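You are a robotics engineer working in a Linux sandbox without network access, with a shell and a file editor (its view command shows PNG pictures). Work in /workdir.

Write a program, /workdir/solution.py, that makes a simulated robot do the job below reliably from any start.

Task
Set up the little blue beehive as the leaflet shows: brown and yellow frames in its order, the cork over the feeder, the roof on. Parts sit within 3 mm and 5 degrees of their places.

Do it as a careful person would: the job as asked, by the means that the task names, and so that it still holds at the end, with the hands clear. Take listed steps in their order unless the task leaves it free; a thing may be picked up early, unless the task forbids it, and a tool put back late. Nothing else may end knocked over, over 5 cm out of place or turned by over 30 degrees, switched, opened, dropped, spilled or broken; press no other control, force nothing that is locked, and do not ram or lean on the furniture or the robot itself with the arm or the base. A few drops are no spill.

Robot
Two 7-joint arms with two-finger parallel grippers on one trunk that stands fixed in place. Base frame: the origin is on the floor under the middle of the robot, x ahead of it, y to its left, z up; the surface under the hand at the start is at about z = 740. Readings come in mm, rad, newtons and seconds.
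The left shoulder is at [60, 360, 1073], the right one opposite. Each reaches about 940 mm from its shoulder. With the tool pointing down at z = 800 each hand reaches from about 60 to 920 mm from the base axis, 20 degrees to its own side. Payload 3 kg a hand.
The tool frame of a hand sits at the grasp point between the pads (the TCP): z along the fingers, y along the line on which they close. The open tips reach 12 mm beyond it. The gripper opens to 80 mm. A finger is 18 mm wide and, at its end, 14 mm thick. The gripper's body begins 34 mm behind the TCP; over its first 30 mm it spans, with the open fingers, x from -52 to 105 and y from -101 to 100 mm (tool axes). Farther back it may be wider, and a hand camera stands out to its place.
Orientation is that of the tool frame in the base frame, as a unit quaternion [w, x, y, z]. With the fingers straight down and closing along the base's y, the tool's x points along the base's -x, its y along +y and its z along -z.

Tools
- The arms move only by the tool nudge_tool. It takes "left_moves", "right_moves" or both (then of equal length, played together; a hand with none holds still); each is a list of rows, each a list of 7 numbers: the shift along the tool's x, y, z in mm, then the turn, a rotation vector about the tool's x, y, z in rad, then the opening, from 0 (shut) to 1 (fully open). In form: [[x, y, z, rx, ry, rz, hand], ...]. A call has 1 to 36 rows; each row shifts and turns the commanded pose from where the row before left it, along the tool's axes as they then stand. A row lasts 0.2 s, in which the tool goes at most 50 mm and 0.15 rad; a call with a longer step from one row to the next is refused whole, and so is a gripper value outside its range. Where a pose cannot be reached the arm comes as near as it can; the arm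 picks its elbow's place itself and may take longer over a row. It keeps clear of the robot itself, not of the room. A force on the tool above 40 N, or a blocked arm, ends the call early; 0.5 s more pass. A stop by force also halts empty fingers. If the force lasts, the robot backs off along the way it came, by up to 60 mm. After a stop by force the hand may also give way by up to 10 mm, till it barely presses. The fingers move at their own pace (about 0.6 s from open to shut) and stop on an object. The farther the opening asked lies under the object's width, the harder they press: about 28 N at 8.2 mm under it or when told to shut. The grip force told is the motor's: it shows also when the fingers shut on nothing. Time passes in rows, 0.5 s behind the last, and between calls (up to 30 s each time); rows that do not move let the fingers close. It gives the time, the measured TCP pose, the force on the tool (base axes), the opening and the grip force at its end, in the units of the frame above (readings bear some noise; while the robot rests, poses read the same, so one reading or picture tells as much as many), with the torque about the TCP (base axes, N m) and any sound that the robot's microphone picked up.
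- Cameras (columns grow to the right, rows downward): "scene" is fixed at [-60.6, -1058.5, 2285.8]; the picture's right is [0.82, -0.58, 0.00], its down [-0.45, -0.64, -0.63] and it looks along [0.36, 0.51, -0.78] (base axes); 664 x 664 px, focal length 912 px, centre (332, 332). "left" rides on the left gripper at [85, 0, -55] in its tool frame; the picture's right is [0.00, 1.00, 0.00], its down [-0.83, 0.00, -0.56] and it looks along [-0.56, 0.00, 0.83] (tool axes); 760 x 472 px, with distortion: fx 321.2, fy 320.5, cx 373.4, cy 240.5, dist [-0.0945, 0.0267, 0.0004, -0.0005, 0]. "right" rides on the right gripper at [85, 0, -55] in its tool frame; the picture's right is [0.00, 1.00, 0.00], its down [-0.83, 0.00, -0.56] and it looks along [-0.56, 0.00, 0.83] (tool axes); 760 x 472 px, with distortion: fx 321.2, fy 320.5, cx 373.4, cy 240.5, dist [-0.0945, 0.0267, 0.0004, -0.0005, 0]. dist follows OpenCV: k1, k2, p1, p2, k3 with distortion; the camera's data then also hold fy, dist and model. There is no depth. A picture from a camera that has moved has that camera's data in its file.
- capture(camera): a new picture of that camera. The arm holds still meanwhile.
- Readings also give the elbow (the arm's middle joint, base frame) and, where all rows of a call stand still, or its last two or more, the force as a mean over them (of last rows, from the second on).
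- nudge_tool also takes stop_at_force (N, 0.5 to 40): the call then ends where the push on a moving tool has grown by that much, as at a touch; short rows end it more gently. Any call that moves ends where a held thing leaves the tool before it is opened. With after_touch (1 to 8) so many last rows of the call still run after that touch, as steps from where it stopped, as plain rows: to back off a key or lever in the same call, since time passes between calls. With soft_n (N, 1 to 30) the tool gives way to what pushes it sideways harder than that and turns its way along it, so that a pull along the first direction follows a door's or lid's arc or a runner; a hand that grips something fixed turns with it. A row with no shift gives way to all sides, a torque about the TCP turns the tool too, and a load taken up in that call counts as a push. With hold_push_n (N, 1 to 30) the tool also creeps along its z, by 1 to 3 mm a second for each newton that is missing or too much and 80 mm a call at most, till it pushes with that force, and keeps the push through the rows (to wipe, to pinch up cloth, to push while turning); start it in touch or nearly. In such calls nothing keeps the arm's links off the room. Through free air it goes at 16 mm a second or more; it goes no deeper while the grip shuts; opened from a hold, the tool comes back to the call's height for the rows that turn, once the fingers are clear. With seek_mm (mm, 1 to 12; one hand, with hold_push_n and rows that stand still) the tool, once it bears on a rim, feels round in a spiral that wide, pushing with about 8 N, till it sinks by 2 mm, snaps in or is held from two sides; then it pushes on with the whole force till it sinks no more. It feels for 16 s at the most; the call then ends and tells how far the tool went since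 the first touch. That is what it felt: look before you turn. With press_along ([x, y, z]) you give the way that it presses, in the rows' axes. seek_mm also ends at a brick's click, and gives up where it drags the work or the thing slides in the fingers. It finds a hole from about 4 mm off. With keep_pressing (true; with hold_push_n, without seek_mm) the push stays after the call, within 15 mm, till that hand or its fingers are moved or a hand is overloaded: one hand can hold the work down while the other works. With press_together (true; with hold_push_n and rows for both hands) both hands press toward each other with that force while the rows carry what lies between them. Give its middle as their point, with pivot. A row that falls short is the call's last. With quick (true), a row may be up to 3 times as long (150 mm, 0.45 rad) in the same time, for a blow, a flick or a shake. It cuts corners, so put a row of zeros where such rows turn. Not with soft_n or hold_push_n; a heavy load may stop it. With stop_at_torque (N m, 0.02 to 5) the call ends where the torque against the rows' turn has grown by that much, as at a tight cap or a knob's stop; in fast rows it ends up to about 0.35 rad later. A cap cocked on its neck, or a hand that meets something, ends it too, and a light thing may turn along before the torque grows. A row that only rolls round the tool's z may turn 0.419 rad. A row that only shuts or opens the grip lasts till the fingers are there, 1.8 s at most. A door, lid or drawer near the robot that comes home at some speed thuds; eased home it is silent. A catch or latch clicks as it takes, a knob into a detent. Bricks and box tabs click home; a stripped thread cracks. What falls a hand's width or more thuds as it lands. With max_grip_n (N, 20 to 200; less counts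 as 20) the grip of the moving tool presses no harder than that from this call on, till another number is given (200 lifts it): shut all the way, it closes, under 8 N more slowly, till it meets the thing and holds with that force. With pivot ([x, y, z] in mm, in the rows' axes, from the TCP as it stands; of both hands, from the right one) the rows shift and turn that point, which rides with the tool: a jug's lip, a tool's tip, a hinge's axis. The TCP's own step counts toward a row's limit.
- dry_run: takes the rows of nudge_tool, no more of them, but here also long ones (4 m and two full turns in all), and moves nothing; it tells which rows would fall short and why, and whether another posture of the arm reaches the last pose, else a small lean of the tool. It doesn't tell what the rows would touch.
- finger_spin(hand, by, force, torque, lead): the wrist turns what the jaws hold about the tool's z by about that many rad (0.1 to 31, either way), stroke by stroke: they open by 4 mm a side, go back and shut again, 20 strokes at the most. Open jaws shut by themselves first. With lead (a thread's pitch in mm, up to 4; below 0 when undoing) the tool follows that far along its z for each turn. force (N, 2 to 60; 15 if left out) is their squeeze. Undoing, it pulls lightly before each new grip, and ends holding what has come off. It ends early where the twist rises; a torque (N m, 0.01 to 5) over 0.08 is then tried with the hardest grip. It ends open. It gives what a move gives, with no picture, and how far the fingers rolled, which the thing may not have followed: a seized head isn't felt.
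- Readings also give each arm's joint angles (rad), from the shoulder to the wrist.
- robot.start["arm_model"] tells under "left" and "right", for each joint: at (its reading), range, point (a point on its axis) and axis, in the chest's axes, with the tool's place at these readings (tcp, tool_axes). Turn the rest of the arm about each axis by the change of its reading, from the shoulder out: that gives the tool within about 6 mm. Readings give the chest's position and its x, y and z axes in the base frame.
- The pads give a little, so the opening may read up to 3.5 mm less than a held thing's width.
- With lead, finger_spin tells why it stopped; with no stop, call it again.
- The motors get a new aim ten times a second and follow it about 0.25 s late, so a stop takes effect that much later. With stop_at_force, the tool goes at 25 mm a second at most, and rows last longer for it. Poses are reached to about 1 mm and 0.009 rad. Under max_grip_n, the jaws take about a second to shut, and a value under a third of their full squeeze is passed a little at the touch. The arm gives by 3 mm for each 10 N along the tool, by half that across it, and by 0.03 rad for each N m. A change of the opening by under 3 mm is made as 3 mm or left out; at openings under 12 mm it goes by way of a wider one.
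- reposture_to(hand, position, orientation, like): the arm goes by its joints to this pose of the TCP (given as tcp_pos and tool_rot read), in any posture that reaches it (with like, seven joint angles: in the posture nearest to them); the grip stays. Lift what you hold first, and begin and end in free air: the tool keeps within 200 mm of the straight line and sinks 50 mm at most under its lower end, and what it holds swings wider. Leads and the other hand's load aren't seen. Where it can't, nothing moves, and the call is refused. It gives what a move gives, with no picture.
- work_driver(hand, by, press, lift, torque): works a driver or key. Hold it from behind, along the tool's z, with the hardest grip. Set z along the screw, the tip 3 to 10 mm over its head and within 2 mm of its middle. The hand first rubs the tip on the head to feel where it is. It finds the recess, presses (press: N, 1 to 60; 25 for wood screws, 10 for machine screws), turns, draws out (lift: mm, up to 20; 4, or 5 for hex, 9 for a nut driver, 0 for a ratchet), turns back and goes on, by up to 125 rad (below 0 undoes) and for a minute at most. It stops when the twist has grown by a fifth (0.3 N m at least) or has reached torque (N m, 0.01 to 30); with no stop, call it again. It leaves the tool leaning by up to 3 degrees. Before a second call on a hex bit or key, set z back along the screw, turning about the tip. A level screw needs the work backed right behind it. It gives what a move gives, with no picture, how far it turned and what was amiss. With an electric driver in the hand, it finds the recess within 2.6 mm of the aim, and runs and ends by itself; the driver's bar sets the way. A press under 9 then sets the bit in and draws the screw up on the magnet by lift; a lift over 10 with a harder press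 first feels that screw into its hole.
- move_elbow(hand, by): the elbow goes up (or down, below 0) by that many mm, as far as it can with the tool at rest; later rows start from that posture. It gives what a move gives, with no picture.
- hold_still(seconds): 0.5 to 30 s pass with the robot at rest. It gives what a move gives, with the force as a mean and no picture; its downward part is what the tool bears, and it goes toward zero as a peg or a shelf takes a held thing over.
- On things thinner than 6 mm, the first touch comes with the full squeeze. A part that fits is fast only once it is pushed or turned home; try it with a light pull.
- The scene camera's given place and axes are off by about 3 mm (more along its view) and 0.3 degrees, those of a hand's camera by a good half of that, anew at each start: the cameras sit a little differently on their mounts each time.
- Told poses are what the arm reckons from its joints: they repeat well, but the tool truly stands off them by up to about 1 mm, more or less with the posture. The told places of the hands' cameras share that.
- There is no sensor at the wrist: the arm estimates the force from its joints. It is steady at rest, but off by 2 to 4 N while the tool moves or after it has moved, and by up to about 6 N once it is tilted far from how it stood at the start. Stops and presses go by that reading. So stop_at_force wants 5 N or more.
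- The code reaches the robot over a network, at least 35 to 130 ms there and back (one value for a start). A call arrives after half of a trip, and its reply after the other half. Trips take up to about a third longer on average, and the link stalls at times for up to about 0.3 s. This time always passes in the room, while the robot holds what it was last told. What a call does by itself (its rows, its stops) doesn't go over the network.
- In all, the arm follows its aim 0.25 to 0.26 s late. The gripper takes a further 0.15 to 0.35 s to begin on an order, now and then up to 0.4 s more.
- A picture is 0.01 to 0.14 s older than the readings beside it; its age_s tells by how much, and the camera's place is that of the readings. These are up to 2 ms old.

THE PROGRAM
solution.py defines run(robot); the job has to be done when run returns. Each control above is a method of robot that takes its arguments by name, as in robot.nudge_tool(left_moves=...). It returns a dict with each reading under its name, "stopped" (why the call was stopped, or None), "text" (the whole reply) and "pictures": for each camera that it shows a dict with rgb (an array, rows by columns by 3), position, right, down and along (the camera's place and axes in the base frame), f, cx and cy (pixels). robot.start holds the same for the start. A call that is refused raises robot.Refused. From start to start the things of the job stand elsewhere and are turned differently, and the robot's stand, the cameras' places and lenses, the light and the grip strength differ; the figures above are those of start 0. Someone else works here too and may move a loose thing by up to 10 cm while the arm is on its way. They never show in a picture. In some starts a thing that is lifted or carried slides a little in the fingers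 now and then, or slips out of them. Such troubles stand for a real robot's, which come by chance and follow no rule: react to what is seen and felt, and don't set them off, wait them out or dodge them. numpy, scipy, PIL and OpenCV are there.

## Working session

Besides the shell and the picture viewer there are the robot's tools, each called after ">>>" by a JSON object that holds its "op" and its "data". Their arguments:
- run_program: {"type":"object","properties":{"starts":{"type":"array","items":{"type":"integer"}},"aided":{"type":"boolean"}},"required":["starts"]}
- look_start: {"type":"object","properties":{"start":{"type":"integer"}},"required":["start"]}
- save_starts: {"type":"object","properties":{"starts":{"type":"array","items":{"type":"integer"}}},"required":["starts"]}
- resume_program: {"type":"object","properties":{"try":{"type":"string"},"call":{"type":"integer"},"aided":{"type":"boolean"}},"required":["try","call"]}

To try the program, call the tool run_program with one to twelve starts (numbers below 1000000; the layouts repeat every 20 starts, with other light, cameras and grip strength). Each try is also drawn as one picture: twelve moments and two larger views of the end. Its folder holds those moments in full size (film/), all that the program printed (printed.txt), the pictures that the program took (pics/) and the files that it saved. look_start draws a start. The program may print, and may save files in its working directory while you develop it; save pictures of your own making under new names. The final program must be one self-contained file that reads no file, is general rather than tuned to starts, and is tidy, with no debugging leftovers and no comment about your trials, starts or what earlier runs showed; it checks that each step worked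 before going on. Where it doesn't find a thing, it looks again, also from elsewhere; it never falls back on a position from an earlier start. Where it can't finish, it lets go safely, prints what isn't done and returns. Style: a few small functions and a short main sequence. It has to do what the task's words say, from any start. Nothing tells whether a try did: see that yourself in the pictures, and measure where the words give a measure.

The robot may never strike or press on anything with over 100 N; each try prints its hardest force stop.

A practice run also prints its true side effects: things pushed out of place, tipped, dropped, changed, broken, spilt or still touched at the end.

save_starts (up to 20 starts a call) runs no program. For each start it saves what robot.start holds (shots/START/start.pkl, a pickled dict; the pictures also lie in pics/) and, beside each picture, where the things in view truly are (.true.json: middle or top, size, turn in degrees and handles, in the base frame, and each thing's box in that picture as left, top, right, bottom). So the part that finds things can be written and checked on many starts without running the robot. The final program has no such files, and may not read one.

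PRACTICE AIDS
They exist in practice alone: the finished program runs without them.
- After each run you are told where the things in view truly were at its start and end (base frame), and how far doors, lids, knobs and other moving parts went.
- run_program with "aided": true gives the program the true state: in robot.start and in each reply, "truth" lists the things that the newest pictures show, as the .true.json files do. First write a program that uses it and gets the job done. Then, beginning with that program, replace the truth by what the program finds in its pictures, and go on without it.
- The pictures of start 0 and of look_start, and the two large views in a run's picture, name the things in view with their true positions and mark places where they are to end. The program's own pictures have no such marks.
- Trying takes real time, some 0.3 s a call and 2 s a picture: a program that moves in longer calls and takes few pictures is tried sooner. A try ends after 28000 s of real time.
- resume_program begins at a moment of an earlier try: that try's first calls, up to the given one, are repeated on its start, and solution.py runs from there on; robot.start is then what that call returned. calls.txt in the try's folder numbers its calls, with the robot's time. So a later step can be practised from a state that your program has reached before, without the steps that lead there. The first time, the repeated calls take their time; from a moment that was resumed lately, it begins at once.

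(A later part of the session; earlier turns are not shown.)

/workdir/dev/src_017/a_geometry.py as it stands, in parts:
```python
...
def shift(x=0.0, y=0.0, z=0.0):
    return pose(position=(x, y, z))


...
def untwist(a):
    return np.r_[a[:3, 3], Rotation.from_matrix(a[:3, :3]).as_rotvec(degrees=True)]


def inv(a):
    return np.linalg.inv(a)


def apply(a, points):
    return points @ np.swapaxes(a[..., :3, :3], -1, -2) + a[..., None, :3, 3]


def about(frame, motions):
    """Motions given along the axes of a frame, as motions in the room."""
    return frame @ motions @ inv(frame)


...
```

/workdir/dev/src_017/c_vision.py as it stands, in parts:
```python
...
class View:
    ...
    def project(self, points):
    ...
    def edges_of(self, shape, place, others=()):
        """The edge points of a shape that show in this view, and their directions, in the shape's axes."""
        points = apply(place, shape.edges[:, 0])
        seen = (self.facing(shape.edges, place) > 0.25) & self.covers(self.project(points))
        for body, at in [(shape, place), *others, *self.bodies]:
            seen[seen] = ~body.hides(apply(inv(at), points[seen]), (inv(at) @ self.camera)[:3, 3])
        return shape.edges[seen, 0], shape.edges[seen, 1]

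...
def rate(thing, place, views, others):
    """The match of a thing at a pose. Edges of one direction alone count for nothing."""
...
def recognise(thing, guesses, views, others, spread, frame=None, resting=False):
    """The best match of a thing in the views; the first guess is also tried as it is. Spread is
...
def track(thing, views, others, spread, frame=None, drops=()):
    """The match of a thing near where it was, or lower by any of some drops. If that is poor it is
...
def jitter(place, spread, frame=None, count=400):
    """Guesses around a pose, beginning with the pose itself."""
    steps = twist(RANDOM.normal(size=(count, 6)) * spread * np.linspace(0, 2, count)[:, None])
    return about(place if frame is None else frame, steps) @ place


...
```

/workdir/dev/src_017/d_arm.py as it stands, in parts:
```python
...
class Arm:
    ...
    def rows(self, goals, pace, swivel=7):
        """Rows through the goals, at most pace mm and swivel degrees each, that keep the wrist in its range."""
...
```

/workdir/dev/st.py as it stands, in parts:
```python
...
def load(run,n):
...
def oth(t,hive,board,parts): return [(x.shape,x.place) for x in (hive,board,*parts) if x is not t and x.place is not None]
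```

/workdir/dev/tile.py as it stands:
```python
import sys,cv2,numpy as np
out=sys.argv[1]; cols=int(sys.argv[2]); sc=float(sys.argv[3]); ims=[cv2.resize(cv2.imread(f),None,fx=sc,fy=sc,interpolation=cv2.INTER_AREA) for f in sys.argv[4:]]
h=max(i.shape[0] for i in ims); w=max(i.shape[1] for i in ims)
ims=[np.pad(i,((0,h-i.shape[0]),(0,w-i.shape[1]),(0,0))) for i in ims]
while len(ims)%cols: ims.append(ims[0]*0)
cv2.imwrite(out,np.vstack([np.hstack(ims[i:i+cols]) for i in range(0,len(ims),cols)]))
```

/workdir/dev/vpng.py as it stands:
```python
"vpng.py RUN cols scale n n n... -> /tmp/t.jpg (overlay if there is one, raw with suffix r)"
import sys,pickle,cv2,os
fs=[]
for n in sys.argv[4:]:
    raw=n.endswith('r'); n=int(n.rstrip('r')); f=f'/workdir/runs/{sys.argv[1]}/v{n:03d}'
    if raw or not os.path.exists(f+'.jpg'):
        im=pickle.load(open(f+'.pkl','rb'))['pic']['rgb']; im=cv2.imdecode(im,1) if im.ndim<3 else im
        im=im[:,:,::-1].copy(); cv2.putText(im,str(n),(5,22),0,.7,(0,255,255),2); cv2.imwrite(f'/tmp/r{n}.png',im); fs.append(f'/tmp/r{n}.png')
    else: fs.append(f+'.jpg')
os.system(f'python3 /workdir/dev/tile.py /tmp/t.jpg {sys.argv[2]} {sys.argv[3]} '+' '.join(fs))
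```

View /workdir/runs/017_start43/film.png

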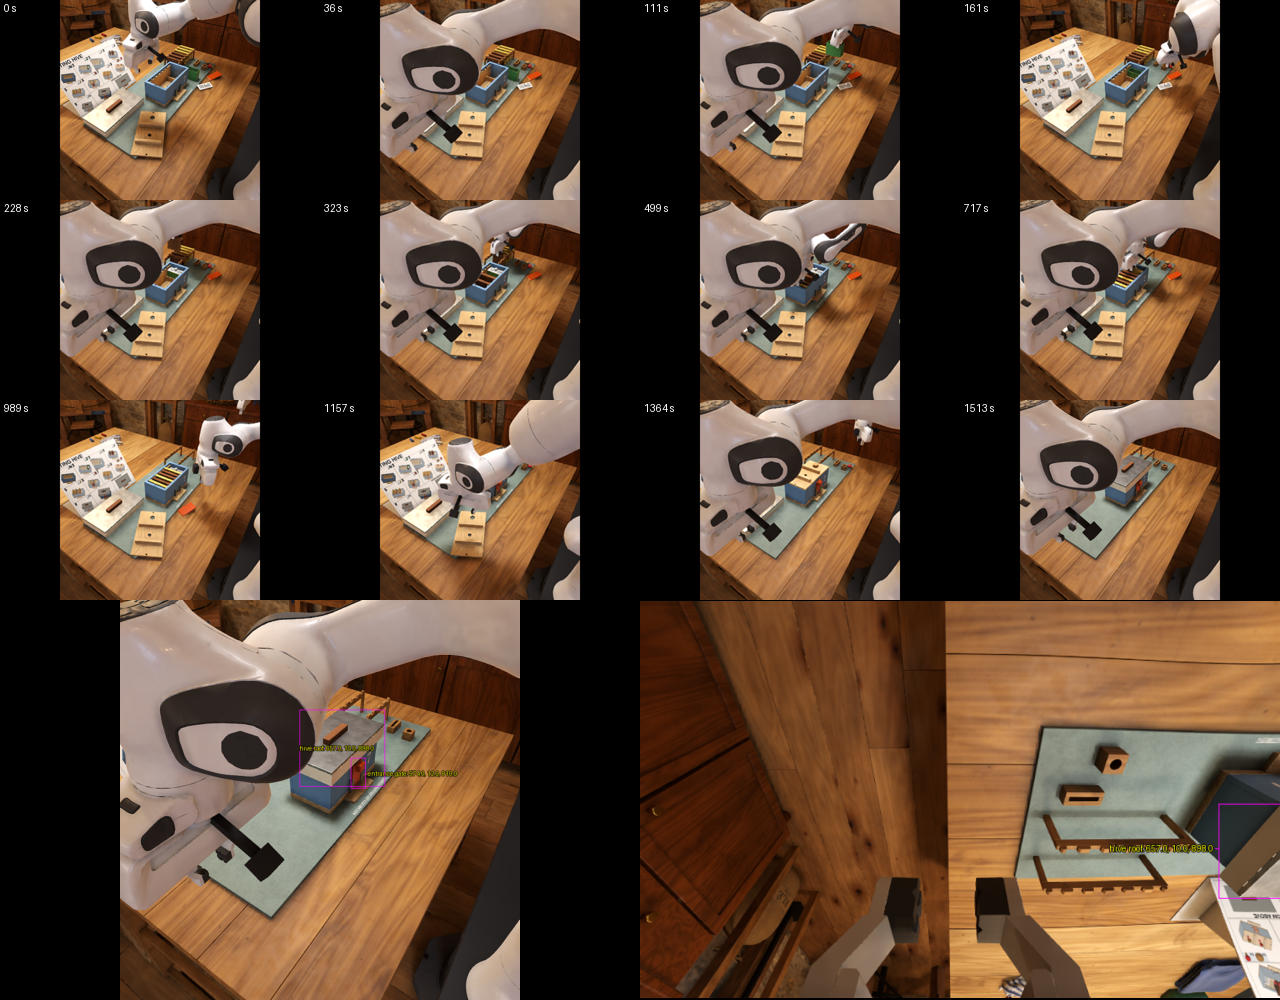

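```bash
cd /workdir/dev; ls ../runs/017_start40/pics | head -8; ls ../runs/017_start40/pics | wc -l; cat > inner.py <<'E'
"raw pictures of the open hive before the crown, and of the crown before the roof"
import sys,re,pickle,cv2,glob,numpy as np
batch=sys.argv[1]; rows=[]
for d in sorted(glob.glob(f'/workdir/runs/{batch}_start*'),key=lambda s:int(s.split('start')[-1])):
    log=open(d+'/log.txt').read(); ims=[]
    for name in ('yellow frame','queen cell plug'):
        n=int(re.findall(r'v(\d+) SITS '+name,log)[-1])
        p=pickle.load(open(f'{d}/v{n:03d}.pkl','rb')); im=cv2.imdecode(p['pic']['rgb'],1)[:,:,::-1]
        im=np.ascontiguousarray((255*(im/255)**.7).astype(np.uint8)[0:380,130:630]); im=cv2.resize(im,None,fx=.75,fy=.75,interpolation=cv2.INTER_AREA)
        cv2.putText(im,d.split('start')[-1],(5,22),0,.8,(0,255,255),2); ims.append(im)
    rows.append(np.hstack(ims))
rows+= [np.zeros_like(rows[0])]*(len(rows)%2)
cv2.imwrite('/tmp/t.jpg',np.vstack([np.hstack(rows[i:i+2]) for i in range(0,len(rows),2)]))
E
python3 inner.py 017
```

```text
000_left.json
000_left.png
000_right.json
000_right.png
000_scene.json
000_scene.png
004_left.json
004_left.png
264
```

View /tmp/t.jpg

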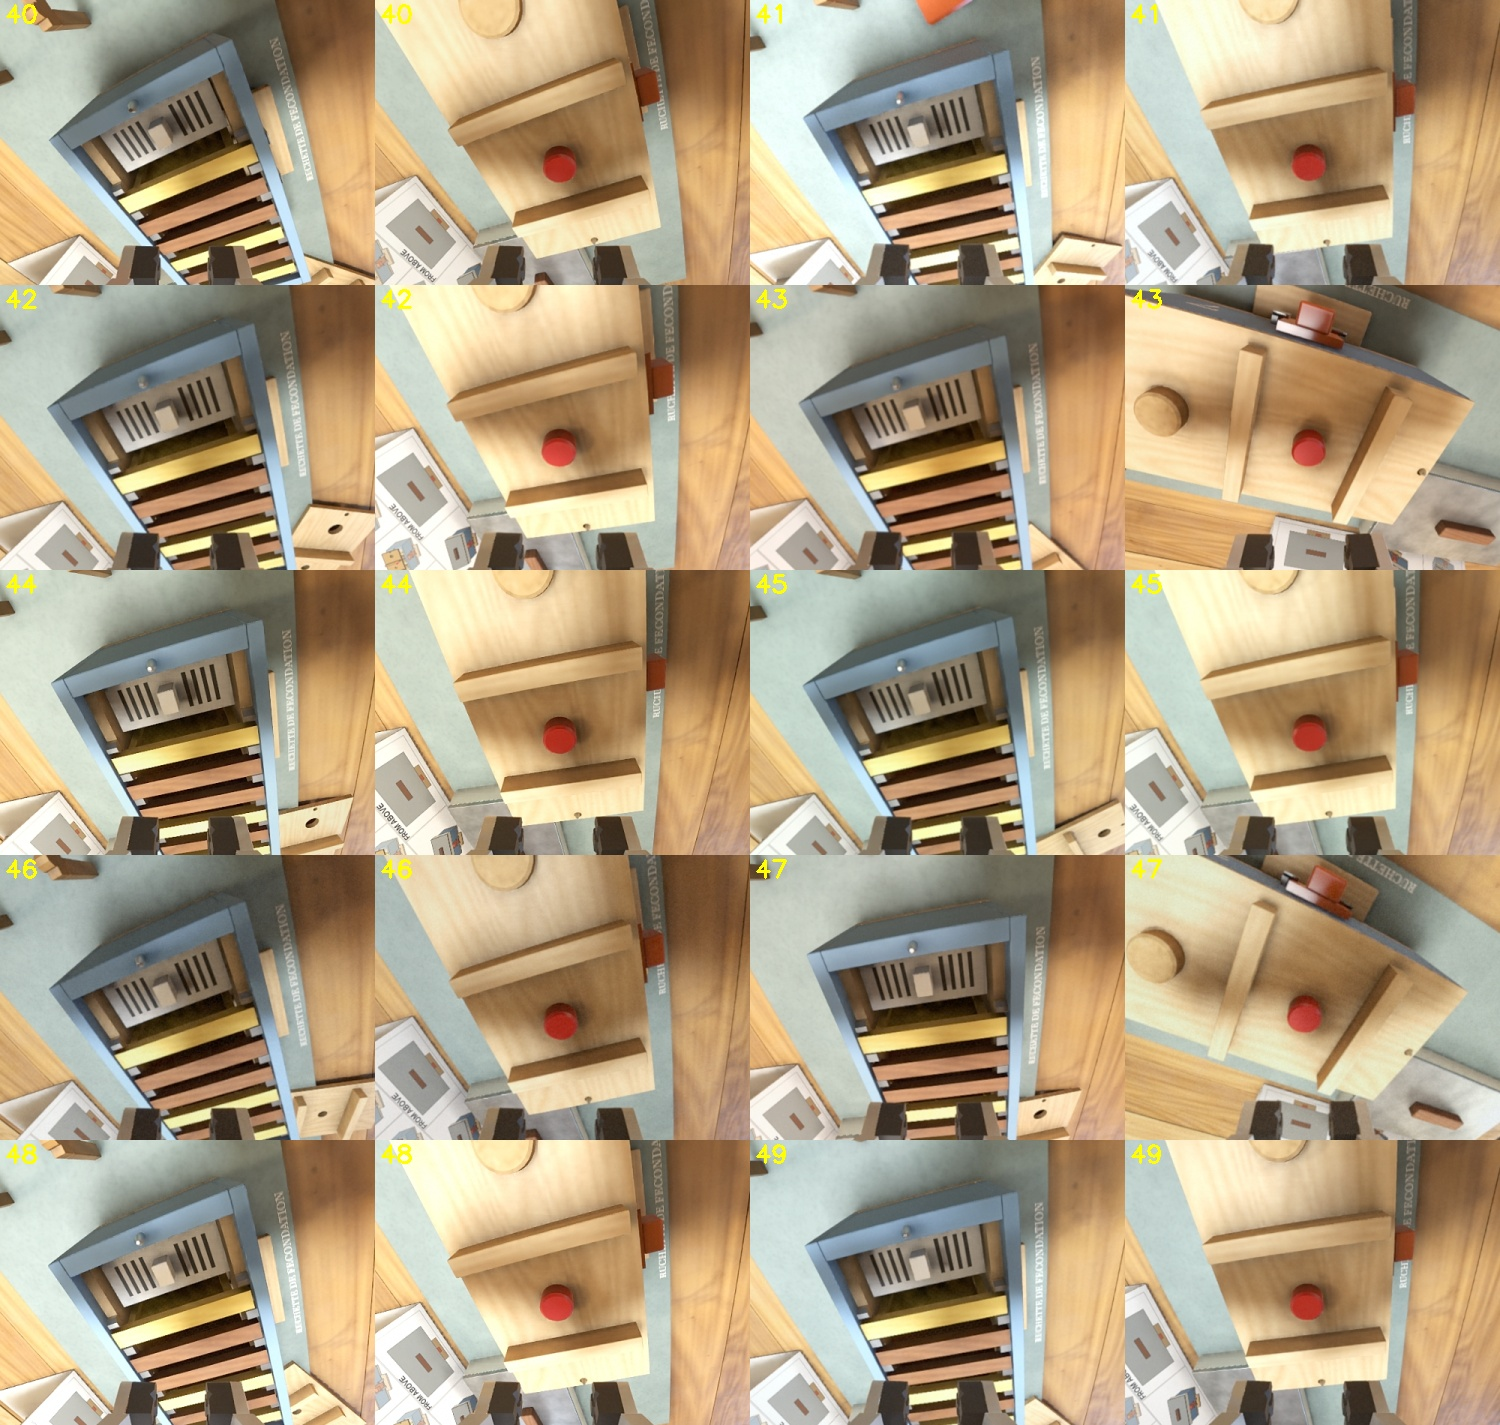

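```bash
cd /workdir/dev; cat lg; for s in 41 43 45 48; do echo "=========== $s"; grep -nE -B3 -A7 "TROUBLE" ../runs/017_start$s/log.txt | grep -v " at[0-9]" | cut -c1-170 | sed -E 's/^[0-9]+[-:] *//' ; done | head -190
```

```text
#!/bin/bash
# lg RUN [from-regex] [lines] [exclude-regex]
awk -v p="${2:-.}" '$0~p{f=1} f' /workdir/runs/$1/log.txt | sed -E 's/ +/ /g; s/\[ /[/g; s/ \]/]/g; s/stopped in //; s/^ ?[0-9]+s //; s/entrance //; s/queen cell //; s/ frame/F/; s/ hand\)/)/' | grep -vE "${4:-^$}" | cut -c1-150 | head -${3:-60}
=========== 41
410s #112    v37 follow brown frame  q0.61/181 moved [0.1 0.  0. ] 
413s #114   SEIZED width 15.6 q3 [-0.279, 0.798, 0.539]
414s #115    STOP stopped in row 3 (right hand): the held thing left the tool None
414s #115 TROUBLE in lift the brown frame did not come up with the fingers
416s #117 TROUBLE in set_down the brown frame has slipped out of the fingers
599s #135 v46 LOCATE brown frame  q0.58/698 [ 745.5 -244.6  803.6] tilt 0  
618s #137   PLAN r c1.2 at[ 0.  0. 96.] w16 tilt0 wr-55 st623 rise0 > r c0.4 at[ 0.  0. 96.] w16 tilt0 wr-78 st631 rise0 
623s #140    v47 follow brown frame  q0.61/181 moved [0.1 0.3 0. ] 
625s #142   SEIZED width 15.6 q3 [-0.262, 0.791, 0.52]
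630s #145    v48 follow brown frame  q0.45/201 moved [ 0.3 -0.1 -0.1] 
636s #148    v49 follow brown frame  q0.43/161 moved [ 0.3 -0.   0.7] 
--
1250s #435    v137 follow roof  q0.60/569 moved [-0.5 -0.7  0.5] 
1252s #437   SEIZED width 21.8 q3 [-2.56, -1.037, 2.328]
1256s #439    STOP stopped in row 4 (left hand): the held thing left the tool None
1256s #439 TROUBLE in put the left arm stopped short (stopped in row 4 (left hand): the held thing left the tool; the commanded pose is 
1257s #441 TROUBLE in set_down the roof has slipped out of the fingers
1356s #459 v146 LOCATE roof  q0.62/1919 [747.9 336.9 782.5] tilt 0  
1369s #461   PLAN l c0.0 at[ 0.  0. 60.] w22 tilt0 wr-44 st616 rise0 > l c0.0 at[ 0.  0. 60.] w22 tilt0 wr-15 st618 rise0 
1379s #468    v149 follow roof  q0.51/564 moved [-0.2 -0.  -0. ] 
1382s #470   SEIZED width 21.8 q3 [-2.4, -1.049, 2.246]
1388s #473    v150 follow roof  q0.41/412 moved [-0.2 -0.1  0.1] 
1388s #473    v150 follow hive  q0.00/0 moved [0. 0. 0.] 
1391s #476    v151 follow roof  q0.39/413 moved [-0.2 -0.1 -0.4] 
=========== 43
488s #145    v47 follow brown frame  q0.59/208 moved [0.1 0.  0. ] 
492s #147   SEIZED width 15.6 q3 [-0.311, 0.768, 0.497]
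493s #148    STOP stopped in row 4 (right hand): the held thing left the tool None
493s #148 TROUBLE in lift the brown frame did not come up with the fingers
495s #150 TROUBLE in set_down the brown frame has slipped out of the fingers
682s #168 v56 LOCATE brown frame  q0.58/760 [ 745.7 -284.4  803.6] tilt 0  
696s #170   PLAN r c1.2 at[ 0.  0. 96.] w16 tilt0 wr-52 st617 rise0 > r c2.8 at[ 0.  0. 96.] w16 tilt0 wr-75 st617 rise8 
700s #173    v57 follow brown frame  q0.62/207 moved [-0.1 -0.1 -0. ] 
704s #175   SEIZED width 15.6 q3 [-0.3, 0.768, 0.49]
710s #178    v58 follow brown frame  q0.44/199 moved [-0.1 -0.4  0.1] 
718s #181    v59 follow brown frame  q0.43/161 moved [-0.  0.  0.] 
--
811s #227    v73 follow yellow frame  q0.59/191 moved [ 0.  -0.1  0. ] 
814s #229   SEIZED width 15.3 q3 [-0.367, 0.735, 0.424]
815s #230    STOP stopped in row 5 (right hand): the held thing left the tool None
815s #230 TROUBLE in lift the yellow frame did not come up with the fingers
817s #232 TROUBLE in set_down the yellow frame has slipped out of the fingers
1000s #252 v82 LOCATE yellow frame  q0.55/697 [ 749.4 -364.4  804. ] tilt 1  
1014s #254   PLAN r c1.2 at[ 0.  0. 96.] w16 tilt1 wr-45 st616 rise0 > r c3.2 at[ 0.  0. 96.] w16 tilt0 wr-79 st649 rise9 
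1017s #257    v83 follow yellow frame  q0.66/155 moved [ 0.1 -0.   0. ] 
1019s #259   SEIZED width 15.3 q3 [-0.419, 0.763, 0.489]
1023s #262    v84 follow yellow frame  q0.48/199 moved [-0.8 -0.3  0.2] 
1028s #265    v85 follow yellow frame  q0.52/159 moved [-0.9 -0.   1.2] 
--
1111s #312    v99 follow entrance gate  q0.41/293 moved [-0.6  1.2  0.2] 
1113s #314   SEIZED width 49.3 q3 [0.81, 1.145, 0.269]
1117s #316    STOP stopped in row 11 (left hand): the held thing left the tool None
1117s #316 TROUBLE in hand_over the left arm stopped short (stopped in row 11 (left hand): the held thing left the tool; the commanded pose is
1119s #318 TROUBLE in set_down the entrance gate has slipped out of the fingers
1258s #337 v108 LOCATE entrance gate  q0.44/740 [490.1  87.9 756.5] tilt 90  
1259s #337   NO PLAN
1292s #342    STOP stopped in row 1 (left hand): touch 6
1295s #344   UNWEDGED [400.1  87.9 756.5]
1319s #359   CAL right True q0.68/3353
1333s #366   CAL left True q0.71/3224
1333s #366    v112 follow board  q0.38/6646 moved [-0.5  0.  -0. ] 
--
1476s #424    v135 follow crown board  q0.60/1249 moved [-0.2  0.1 -0. ] 
1479s #426   SEIZED width 13.9 q3 [-2.098, -0.721, 2.306]
1480s #427    STOP stopped in row 4 (left hand): the held thing left the tool None
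1480s #427 TROUBLE in lift the crown board did not come up with the fingers
1482s #429 TROUBLE in set_down the crown board has slipped out of the fingers
1588s #447 v144 LOCATE crown board  q0.67/3212 [551.3 330.2 766.4] tilt 0  
1599s #449   PLAN l c0.4 at[  0. -30.  25.] w14 tilt0 wr80 st442 rise0 > l c0.4 at[  0. -30.  25.] w14 tilt0 wr78 st634 rise0 
1610s #456    v147 follow crown board  q0.59/1254 moved [-0.1  0.2  0. ] 
1613s #458   SEIZED width 13.9 q3 [-2.279, -0.613, 2.485]
1621s #461    v148 follow crown board  q0.63/850 moved [ 0.  -0.4  0.1] 
1624s #464    v149 follow crown board  q0.63/852 moved [ 0.3  0.1 -0.1] 
=========== 45
724s #239 v76 LOCATE entrance gate  q0.59/771 [ 591.4 -452.   752. ] tilt 64  
733s #244   PLAN r c5.2 at[ 8.  0. 70.] w50 tilt26 wr59 st493 rise0 > l c0.4 at[-18.   0.  85.] w25 tilt0 wr80 st543 rise0 RELAY
741s #247    v77 follow entrance gate FALSE q0.08/303 moved [0. 0. 0.] 
741s #247 TROUBLE in seize the entrance gate is not where it was
756s #251 v79 LOCATE entrance gate  q0.58/720 [ 591.2 -451.8  752.1] tilt 64  
762s #256   PLAN r c5.1 at[ 8.  0. 70.] w50 tilt26 wr59 st495 rise0 > l c0.4 at[-18.   0.  85.] w25 tilt0 wr80 st543 rise0 RELAY
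769s #259    v80 follow entrance gate FALSE q0.07/303 moved [0. 0. 0.] 
769s #259 TROUBLE in seize the entrance gate is not where it was
784s #263 v82 LOCATE entrance gate  q0.59/736 [ 591.2 -451.6  752.1] tilt 64  
790s #268   PLAN r c5.5 at[ 8.  0. 55.] w50 tilt26 wr61 st503 rise0 > l c0.4 at[-18.   0.  85.] w25 tilt0 wr80 st543 rise0 RELAY
796s #271    v83 follow entrance gate  q0.45/293 moved [0.7 0.7 0.6] 
800s #273   SEIZED width 49.3 q3 [-0.106, 0.604, -0.154]
808s #276    v84 follow entrance gate  q0.41/241 moved [ 0.1 -0.7 -0.1] 
814s #278    v85 follow entrance gate  q0.51/360 moved [ 0.4 -1.3  1. ] 
817s #280   SEIZED width 25.5 q3 [0.794, 0.028, -0.281]
=========== 48
242s #28 v12 LOCATE feeder  q0.64/1523 [ 579.1 -199.2  776.3] tilt 0  
245s #30   PLAN r c0.0 at[-30.  20.  74.] w3 tilt0 wr15 st445 rise0 > r c0.2 at[-30.  20.  74.] w3 tilt0 wr-69 st655 rise0 
252s #33    v13 follow feeder FALSE q0.02/477 moved [0. 0. 0.] 
252s #33 TROUBLE in seize the feeder is not where it was
288s #41 v17 LOCATE feeder  q0.63/1535 [ 515.9 -162.3  776.4] tilt 0  
293s #43   PLAN r c0.0 at[-30.  20.  74.] w3 tilt0 wr8 st399 rise0 > r c0.2 at[-30.  20.  74.] w3 tilt0 wr-69 st655 rise0 
296s #46    v18 follow feeder  q0.57/485 moved [0.1 0.2 0. ] 
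298s #48   SEIZED width 2.9 q3 [-0.157, 0.323, 0.475]
304s #51    v19 follow feeder  q0.58/397 moved [ 0.7 -0.7  0.5] 
310s #54    v20 follow feeder  q0.54/282 moved [-0.2 -0.  -0.2] 
--
627s #178    v59 follow brown frame  q0.63/213 moved [-0.  -0.2  0. ] 
630s #180   SEIZED width 15.7 q3 [0.047, 0.963, 0.073]
630s #181    STOP stopped in row 3 (right hand): the held thing left the tool None
630s #181 TROUBLE in lift the brown frame did not come up with the fingers
632s #183 TROUBLE in set_down the brown frame has slipped out of the fingers
799s #201 v68 LOCATE brown frame  q0.61/754 [ 844.8 -284.8  803.8] tilt 0  
814s #203   PLAN r c2.8 at[-1.  0. 97.] w16 tilt7 wr-50 st687 rise0 > r c3.5 at[-1.  0. 97.] w16 tilt7 wr-71 st677 rise9 
818s #206    v69 follow brown frame  q0.64/215 moved [-0.  -0.2 -0. ] 
820s #208   SEIZED width 15.5 q3 [0.065, 0.963, 0.047]
826s #211    v70 follow brown frame  q0.60/200 moved [ 0.  -0.3  0.3] 
833s #214    v71 follow brown frame  q0.53/153 moved [-0.5  0.2 -0.4] 
--
881s #240    v79 follow yellow frame  q0.46/109 moved [-1.4 -0.2 -4.8] 
882s #241    STOP stopped in row 2 (right hand): the held thing left the tool 15
884s #243 TROUBLE in put the yellow frame has slipped out of the fingers
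886s #245 TROUBLE in set_down the yellow frame has slipped out of the fingers
1028s #264 v89 LOCATE yellow frame  q0.51/413 [754.9 109.8 824.6] tilt 0  [-0.1 -0.4  0.6 -0.2 -0.2 -0.3]
1045s #268 v91 SITS yellow frame  q0.44/569 [755.  110.2 824.6] tilt 0  [-0.1 -0.1  0.6 -0.5 -0.1 -0.3]
1054s #273 v93 LOCATE yellow frame  q0.57/922 [ 845.6 -365.   803.3] tilt 1  
1058s #275   PLAN r c2.9 at[ 2.  0. 98.] w16 tilt15 wr-45 st655 rise0 > r c4.3 at[ 2.  0. 98.] w16 tilt14 wr-75 st685 rise9 
1061s #278    v94 follow yellow frame  q0.49/213 moved [0.1 0.1 0. ] 
1063s #280   SEIZED width 15.1 q3 [-0.11, 0.888, 0.134]
1068s #283    v95 follow yellow frame  q0.50/198 moved [-0.5 -0.7  0.7] 
```

```bash
cd /workdir/dev; python3 vpng.py 017_start45 3 0.66 76 77 80 77r 83 83r; ./lg 017_start43 "FIND|UNWEDGED" 60 " at[0-9]| follow "
```

```text
#344 UNWEDGED [400.1 87.9 756.5]
#359 CAL right True q0.68/3353
#366 CAL left True q0.71/3224
#366 FIND hive [656. 10.9 752.]
#374 v122 LOCATE gate q0.63/725 [476.4 87.7 745.2] tilt 74 
#379 PLAN l c2.0 at[8. 0. 57.] w50 tilt2 wr-37 st425 rise0 > r c0.4 at[-18. 0. 85.] w25 tilt0 wr-81 st556 rise0 RELAY
#384 SEIZED width 49.3 q3 [-0.08, 0.592, 0.552]
#391 SEIZED width 25.5 q3 [-0.977, 0.979, 1.585]
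#403 STOP row 3 (right): touch 8
#410 v130 SITS gate q0.43/610 [574.9 11.1 810.2] tilt 0 [0.3 0.3 0. -0.3 -0.3 -0.1]
#415 v132 LOCATE crown board q0.70/3112 [551.3 330.8 766.7] tilt 0 
#417 PLAN l c0.4 at[0. -30. 25.] w14 tilt0 wr80 st442 rise0 > l c0.4 at[0. -30. 25.] w14 tilt0 wr78 st634 rise0 
#426 SEIZED width 13.9 q3 [-2.098, -0.721, 2.306]
#427 STOP row 4 (left): the held thing left the tool None
#427 TROUBLE in lift the crown board did not come up with the fingers
#429 TROUBLE in set_down the crown board has slipped out of the fingers
#447 v144 LOCATE crown board q0.67/3212 [551.3 330.2 766.4] tilt 0 
#449 PLAN l c0.4 at[0. -30. 25.] w14 tilt0 wr80 st442 rise0 > l c0.4 at[0. -30. 25.] w14 tilt0 wr78 st634 rise0 
#458 SEIZED width 13.9 q3 [-2.279, -0.613, 2.485]
#466 STOP row 2 (left): touch 8
#473 v152 SITS crown board q0.66/2860 [656.3 10.6 886.5] tilt 0 [0.2 -0.6 0.8 -0. -0. 0.]
#478 v154 LOCATE cork q0.48/502 [571. -417.9 764.] tilt 3 
#480 PLAN r c0.0 at[0. 0. 23.] w34 tilt3 wr-40 st436 rise0 > r c0.3 at[0. 0. 23.] w34 tilt0 wr-10 st588 rise0 
#485 SEIZED width 32.6 q3 [-0.99, 0.695, 0.768]
#493 STOP row 2 (right): touch 8
#500 v160 SITS cork q0.44/501 [656.8 -79.8 884.1] tilt 0 [-0.2 -0. 0. 0.4 -0.3 -0.]
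#504 v162 examine q0.38/443 [527.3 -387.5 764.7]
#513 FIND plug [540.8 -390. 774.7] 164
#518 v168 examine q0.37/445 [527.6 -387.4 764.5]
#518 v168 LOCATE plug q0.37/441 [527.3 -387.5 764.7] tilt 89 
#523 PLAN r c8.5 at[7. 0. 19.] w15 tilt14 wr-40 st402 rise0 > l c0.3 at[0. 0. 45.] w25 tilt0 wr14 st609 rise0 RELAY
#528 SEIZED width 15.0 q3 [-1.276, 0.836, 0.96]
#535 SEIZED width 24.8 q3 [-0.284, 0.033, 0.81]
#546 STOP row 2 (left): touch 8
#551 STOP row 1 (left): touch 8
#556 STOP row 1 (left): touch 8
#561 STOP row 1 (left): touch 8
#566 STOP row 1 (left): touch 8
#571 STOP row 1 (left): touch 8
#576 STOP row 2 (left): touch 8
#583 v188 SITS plug q0.55/356 [656.8 31.8 873.] tilt 0 [0.3 -0.2 -0. 0. 0.1 0.1]
#587 v190 LOCATE roof q0.56/1931 [782.7 330.5 783.3] tilt 0 
#589 PLAN l c0.0 at[0. 0. 60.] w22 tilt0 wr-42 st649 rise0 > l c0.0 at[0. 0. 60.] w22 tilt0 wr-15 st619 rise0 
#598 SEIZED width 21.8 q3 [-0.168, 0.887, 0.267]
#613 v198 SITS roof q0.46/1744 [657.1 10.5 897.5] tilt 0 [0.6 -0.2 0.3 0. -0. -0.1]
#614 END 13 MB 658 cpu 555
```

View /tmp/t.jpg

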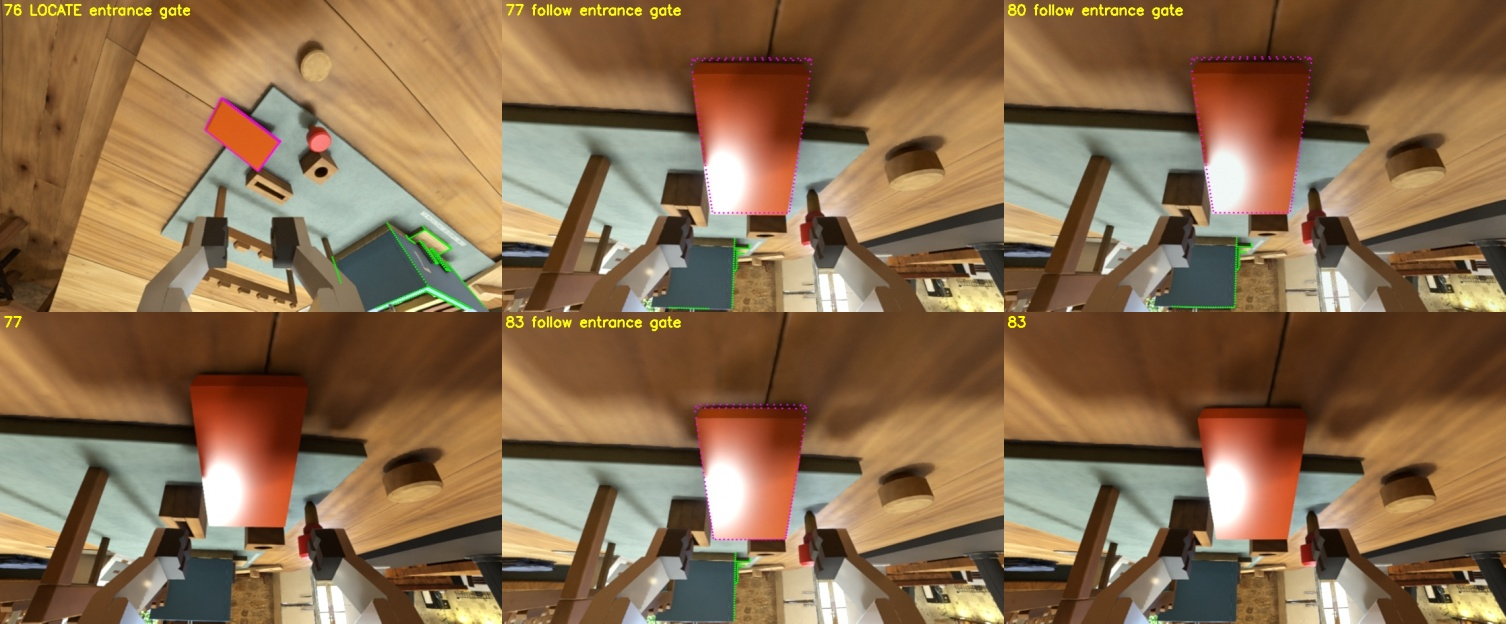

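```bash
cd /workdir/dev; cat st.py; ./lg 017_start43 "v168 LOCATE" 48 | tail -46 | cut -c1-130
```

```text
from lib import *
import pickle,glob
def load(run,n):
    d=pickle.load(open(f'/workdir/runs/{run}/v{n:03d}.pkl','rb'))
    if d['pic']['rgb'].ndim<3: d['pic']['rgb']=cv2.imdecode(d['pic']['rgb'],1)
    global _P
    try: _P
    except NameError:
        hive=Thing('hive',HIVE,ANY); _P=(hive,Thing('board',BOARD,ANY),unpack(hive))
    hive,board,parts=_P
    for t,p in zip((hive,board,*parts),d['places']): t.place=p
    v=View(d['pic'],d['mount'],hand_bodies(d['tool'],d['width'])[:3]); v.d=d
    return v,hive,board,parts
def oth(t,hive,board,parts): return [(x.shape,x.place) for x in (hive,board,*parts) if x is not t and x.place is not None]
#526 v169 follow plug q0.39/204 moved [0.1 -0.2 0.] 
#528 SEIZED width 15.0 q3 [-1.276, 0.836, 0.96]
#531 v170 follow plug FALSE q0.16/148 moved [0. 0. 0.] 
#533 v171 follow plug q0.56/193 moved [0.6 1.6 0.1] 
#535 SEIZED width 24.8 q3 [-0.284, 0.033, 0.81]
#541 v172 follow plug FALSE q0.22/184 moved [0. 0. 0.] 
#541 v172 follow crown board q0.63/1007 moved [0.2 -0.2 0.] 
#544 v173 follow plug FALSE q0.23/158 moved [0. 0. 0.] 
#544 v173 follow hive q0.00/0 moved [0. 0. 0.] 
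#544 v173 follow crown board q0.60/870 moved [-0.1 0. 0.] 
#544 at13 [0.1 0.4 -0.2 -0.1 -0.2 -0.3] top [-0. 0.4] high -0.1 F [2.8, 1.6, -1.1]
#546 STOP row 2 (left): touch 8
#547 v174 follow plug q0.27/158 moved [-0. 0.1 -0.1] 
#547 v174 follow hive q0.00/0 moved [0. 0. 0.] 
#547 v174 follow crown board q0.60/843 moved [0.1 0. -0.] 
#547 at0 [0.6 0.7 9.6 -0.3 0.2 0.1] top [0.8 1.] high 9.7 F [0.8, 2.3, 0.3]
#549 v175 follow plug q0.29/156 moved [-0. 0. -0.1] 
#551 STOP row 1 (left): touch 8
#552 v176 follow plug q0.30/158 moved [-0. 0. -0.1] 
#552 v176 follow hive q0.00/0 moved [0. 0. 0.] 
#552 v176 follow crown board q0.60/839 moved [-0.1 -0.2 0.] 
#552 at0 [0.4 1.4 8.9 0.4 0.2 -0.3] top [0.5 1.1] high 9.1 F [1.7, 0.7, -0.2]
#554 v177 follow plug q0.29/157 moved [-0. 0. -0.1] 
#556 STOP row 1 (left): touch 8
#557 v178 follow plug q0.28/156 moved [0. -0. 0.] 
#557 v178 follow hive q0.00/0 moved [0. 0. 0.] 
#557 v178 follow crown board q0.60/844 moved [-0.2 -0.1 0.] 
#557 at0 [0.1 -0.1 10. -0.1 -0. -0.2] top [0.1 -0.1] high 10.1 F [2.7, 2.4, -0.1]
#559 v179 follow plug q0.30/155 moved [0. -0.1 0.] 
#561 STOP row 1 (left): touch 8
#562 v180 follow plug q0.28/156 moved [-0. 0.1 -0.1] 
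#562 v180 follow hive q0.00/0 moved [0. 0. 0.] 
#562 v180 follow crown board q0.61/825 moved [0. 0.1 0.] 
#562 at0 [-0.3 0.4 9.2 0.1 0.1 -0.2] top [-0.2 0.3] high 9.3 F [0.9, 2.5, -2.2]
#564 v181 follow plug q0.32/156 moved [0. 0. -0.1] 
#566 STOP row 1 (left): touch 8
#567 v182 follow plug q0.35/148 moved [0.4 -0.5 0.2] 
#567 v182 follow hive q0.00/0 moved [0. 0. 0.] 
#567 v182 follow crown board q0.56/846 moved [0.1 -0.2 0.] 
#567 at0 [0.8 0.6 8.9 0.7 0.7 -0.1] top [1.3 0.1] high 9.2 F [-0.4, 1.5, -1.0]
#569 v183 follow plug q0.36/150 moved [-0. 0.1 -0.1] 
#571 STOP row 1 (left): touch 8
#572 v184 follow plug q0.33/146 moved [-0. 0.1 -0.1] 
#572 v184 follow hive q0.00/0 moved [0. 0. 0.] 
#572 v184 follow crown board q0.61/837 moved [0.3 -0. 0.] 
#572 at0 [1.1 -0.1 9.1 -0.3 -0. -0.] top [1.1 0.2] high 9.2 F [0.9, 3.0, -1.5]
```

```bash
cd /workdir/dev; python3 vpng.py 017_start43 4 0.5 170 171 172 173 174 175 184 186
```

```text
(no output)
```

View /tmp/t.jpg

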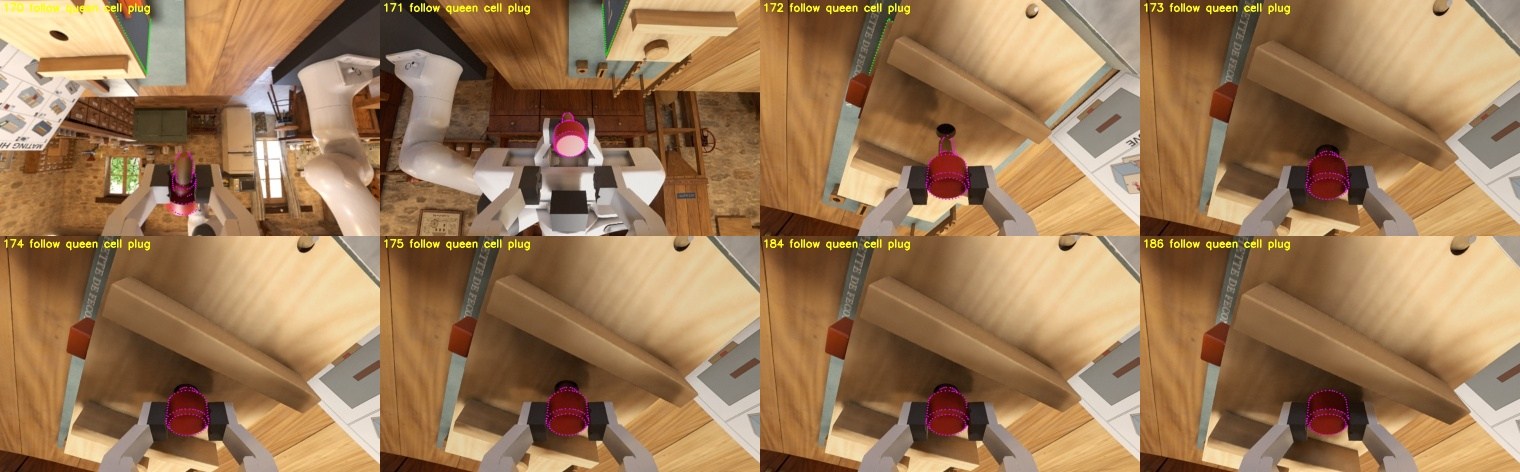

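```bash
cd /workdir/dev; export OMP_NUM_THREADS=1; cat > t20.py <<'E'
from st import *
np.set_printoptions(suppress=True,precision=1,linewidth=200)
ims=[]
for n in (172,173,174,184,186):
    v,hive,board,parts=load('017_start43',n); t=parts[11]; o=oth(t,hive,board,parts); tool=v.d['tool']
    prev=load('017_start43',n+1 if n<186 else n)[0].d
    held=inv(prev['tool'])@prev['places'][13] if 0 else None
    v,hive,board,parts=load('017_start43',n)
    d2=pickle.load(open(f'/workdir/runs/017_start43/v{n+1:03d}.pkl','rb')); t.place=d2['places'][13] if n<186 else t.place
    m0=rate(t,t.place,[v],o)
    sp=np.array([2,.7,2,2,4,.7])
    m=recognise(t,jitter(t.place,sp*1.5,tool,3000),[v],o,sp,tool)
    print(n,'q0 %.2f -> %.2f'%(m0.quality,m.quality),untwist(about(inv(tool),m.place@inv(t.place))),'held top',apply(inv(tool)@m.place,np.array([0,0,46.]))[0],'axis',(inv(tool)@m.place)[:3,2]*57)
    for p in (t.place,m.place):
        im=np.ascontiguousarray((255*(v.image/255)**.6).astype(np.uint8)[:,:,::-1]); S=4; im=cv2.resize(im[260:410,310:440],None,fx=S,fy=S,interpolation=cv2.INTER_CUBIC)
        for a in v.project(apply(p,v.edges_of(t.shape,p,o)[0])): cv2.circle(im,tuple(np.int32((a+.5-(310,260))*S)),1,(0,255,0),-1)
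        ims.append(im)
cv2.imwrite('/tmp/t.jpg',np.vstack([np.hstack(ims[0:6:2]),np.hstack(ims[1:6:2])]))
for n in (77,80):
    v,hive,board,parts=load('017_start45',n); t=parts[8]; o=oth(t,hive,board,parts)
    for sp in (t.play*(0.5,0.5,0.12,0.1,0.1,0.5),t.play*.5,t.play):
        m=track(t,[v],o,sp,shift(*t.middle)); print(n,'q %.2f'%m.quality,untwist(about(inv(shift(*t.middle)),m.place@inv(t.place))))
E
python3 t20.py
```

```text
172 q0 0.22 -> 0.41 [-1.8  0.4  1.4  3.3  1.3  0.1] held top [-2.   0.4  0.6] axis [ -0.1   3.3 -56.9]
173 q0 0.23 -> 0.34 [-0.8  0.1  0.8  1.9  0.7 -0. ] held top [-0.9  0.1 -0. ] axis [  0.5   1.9 -57. ]
174 q0 0.27 -> 0.37 [-0.7  0.2  0.7  1.7  0.7 -0. ] held top [-0.8  0.3  0. ] axis [  0.5   1.7 -57. ]
184 q0 0.33 -> 0.40 [-0.4  0.2  0.3  1.   0.9 -0. ] held top [-1.2  0.4  0.1] axis [ -0.5   1.2 -57. ]
186 q0 0.07 -> 0.38 [ 1.9 -0.8 11.9  3.2 -0.6  0.4] held top [-1.3  0.4  0.2] axis [  0.4   3.3 -56.9]
77 q 0.14 [ 0.4 -0.  -0.  -0.   0.  -0. ]
77 q 0.37 [ 0.7  0.3  1.3 -0.1  0.9 -0.5]
77 q 0.41 [ 0.7  0.4  1.4 -0.3  0.9 -0.4]
80 q 0.13 [ 0.4  0.1  0.  -0.   0.  -0. ]
80 q 0.37 [ 0.8  0.4  1.2 -0.4  0.4 -0.5]
80 q 0.32 [ 0.8  0.3  0.7  0.2  0.3 -0.4]
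```

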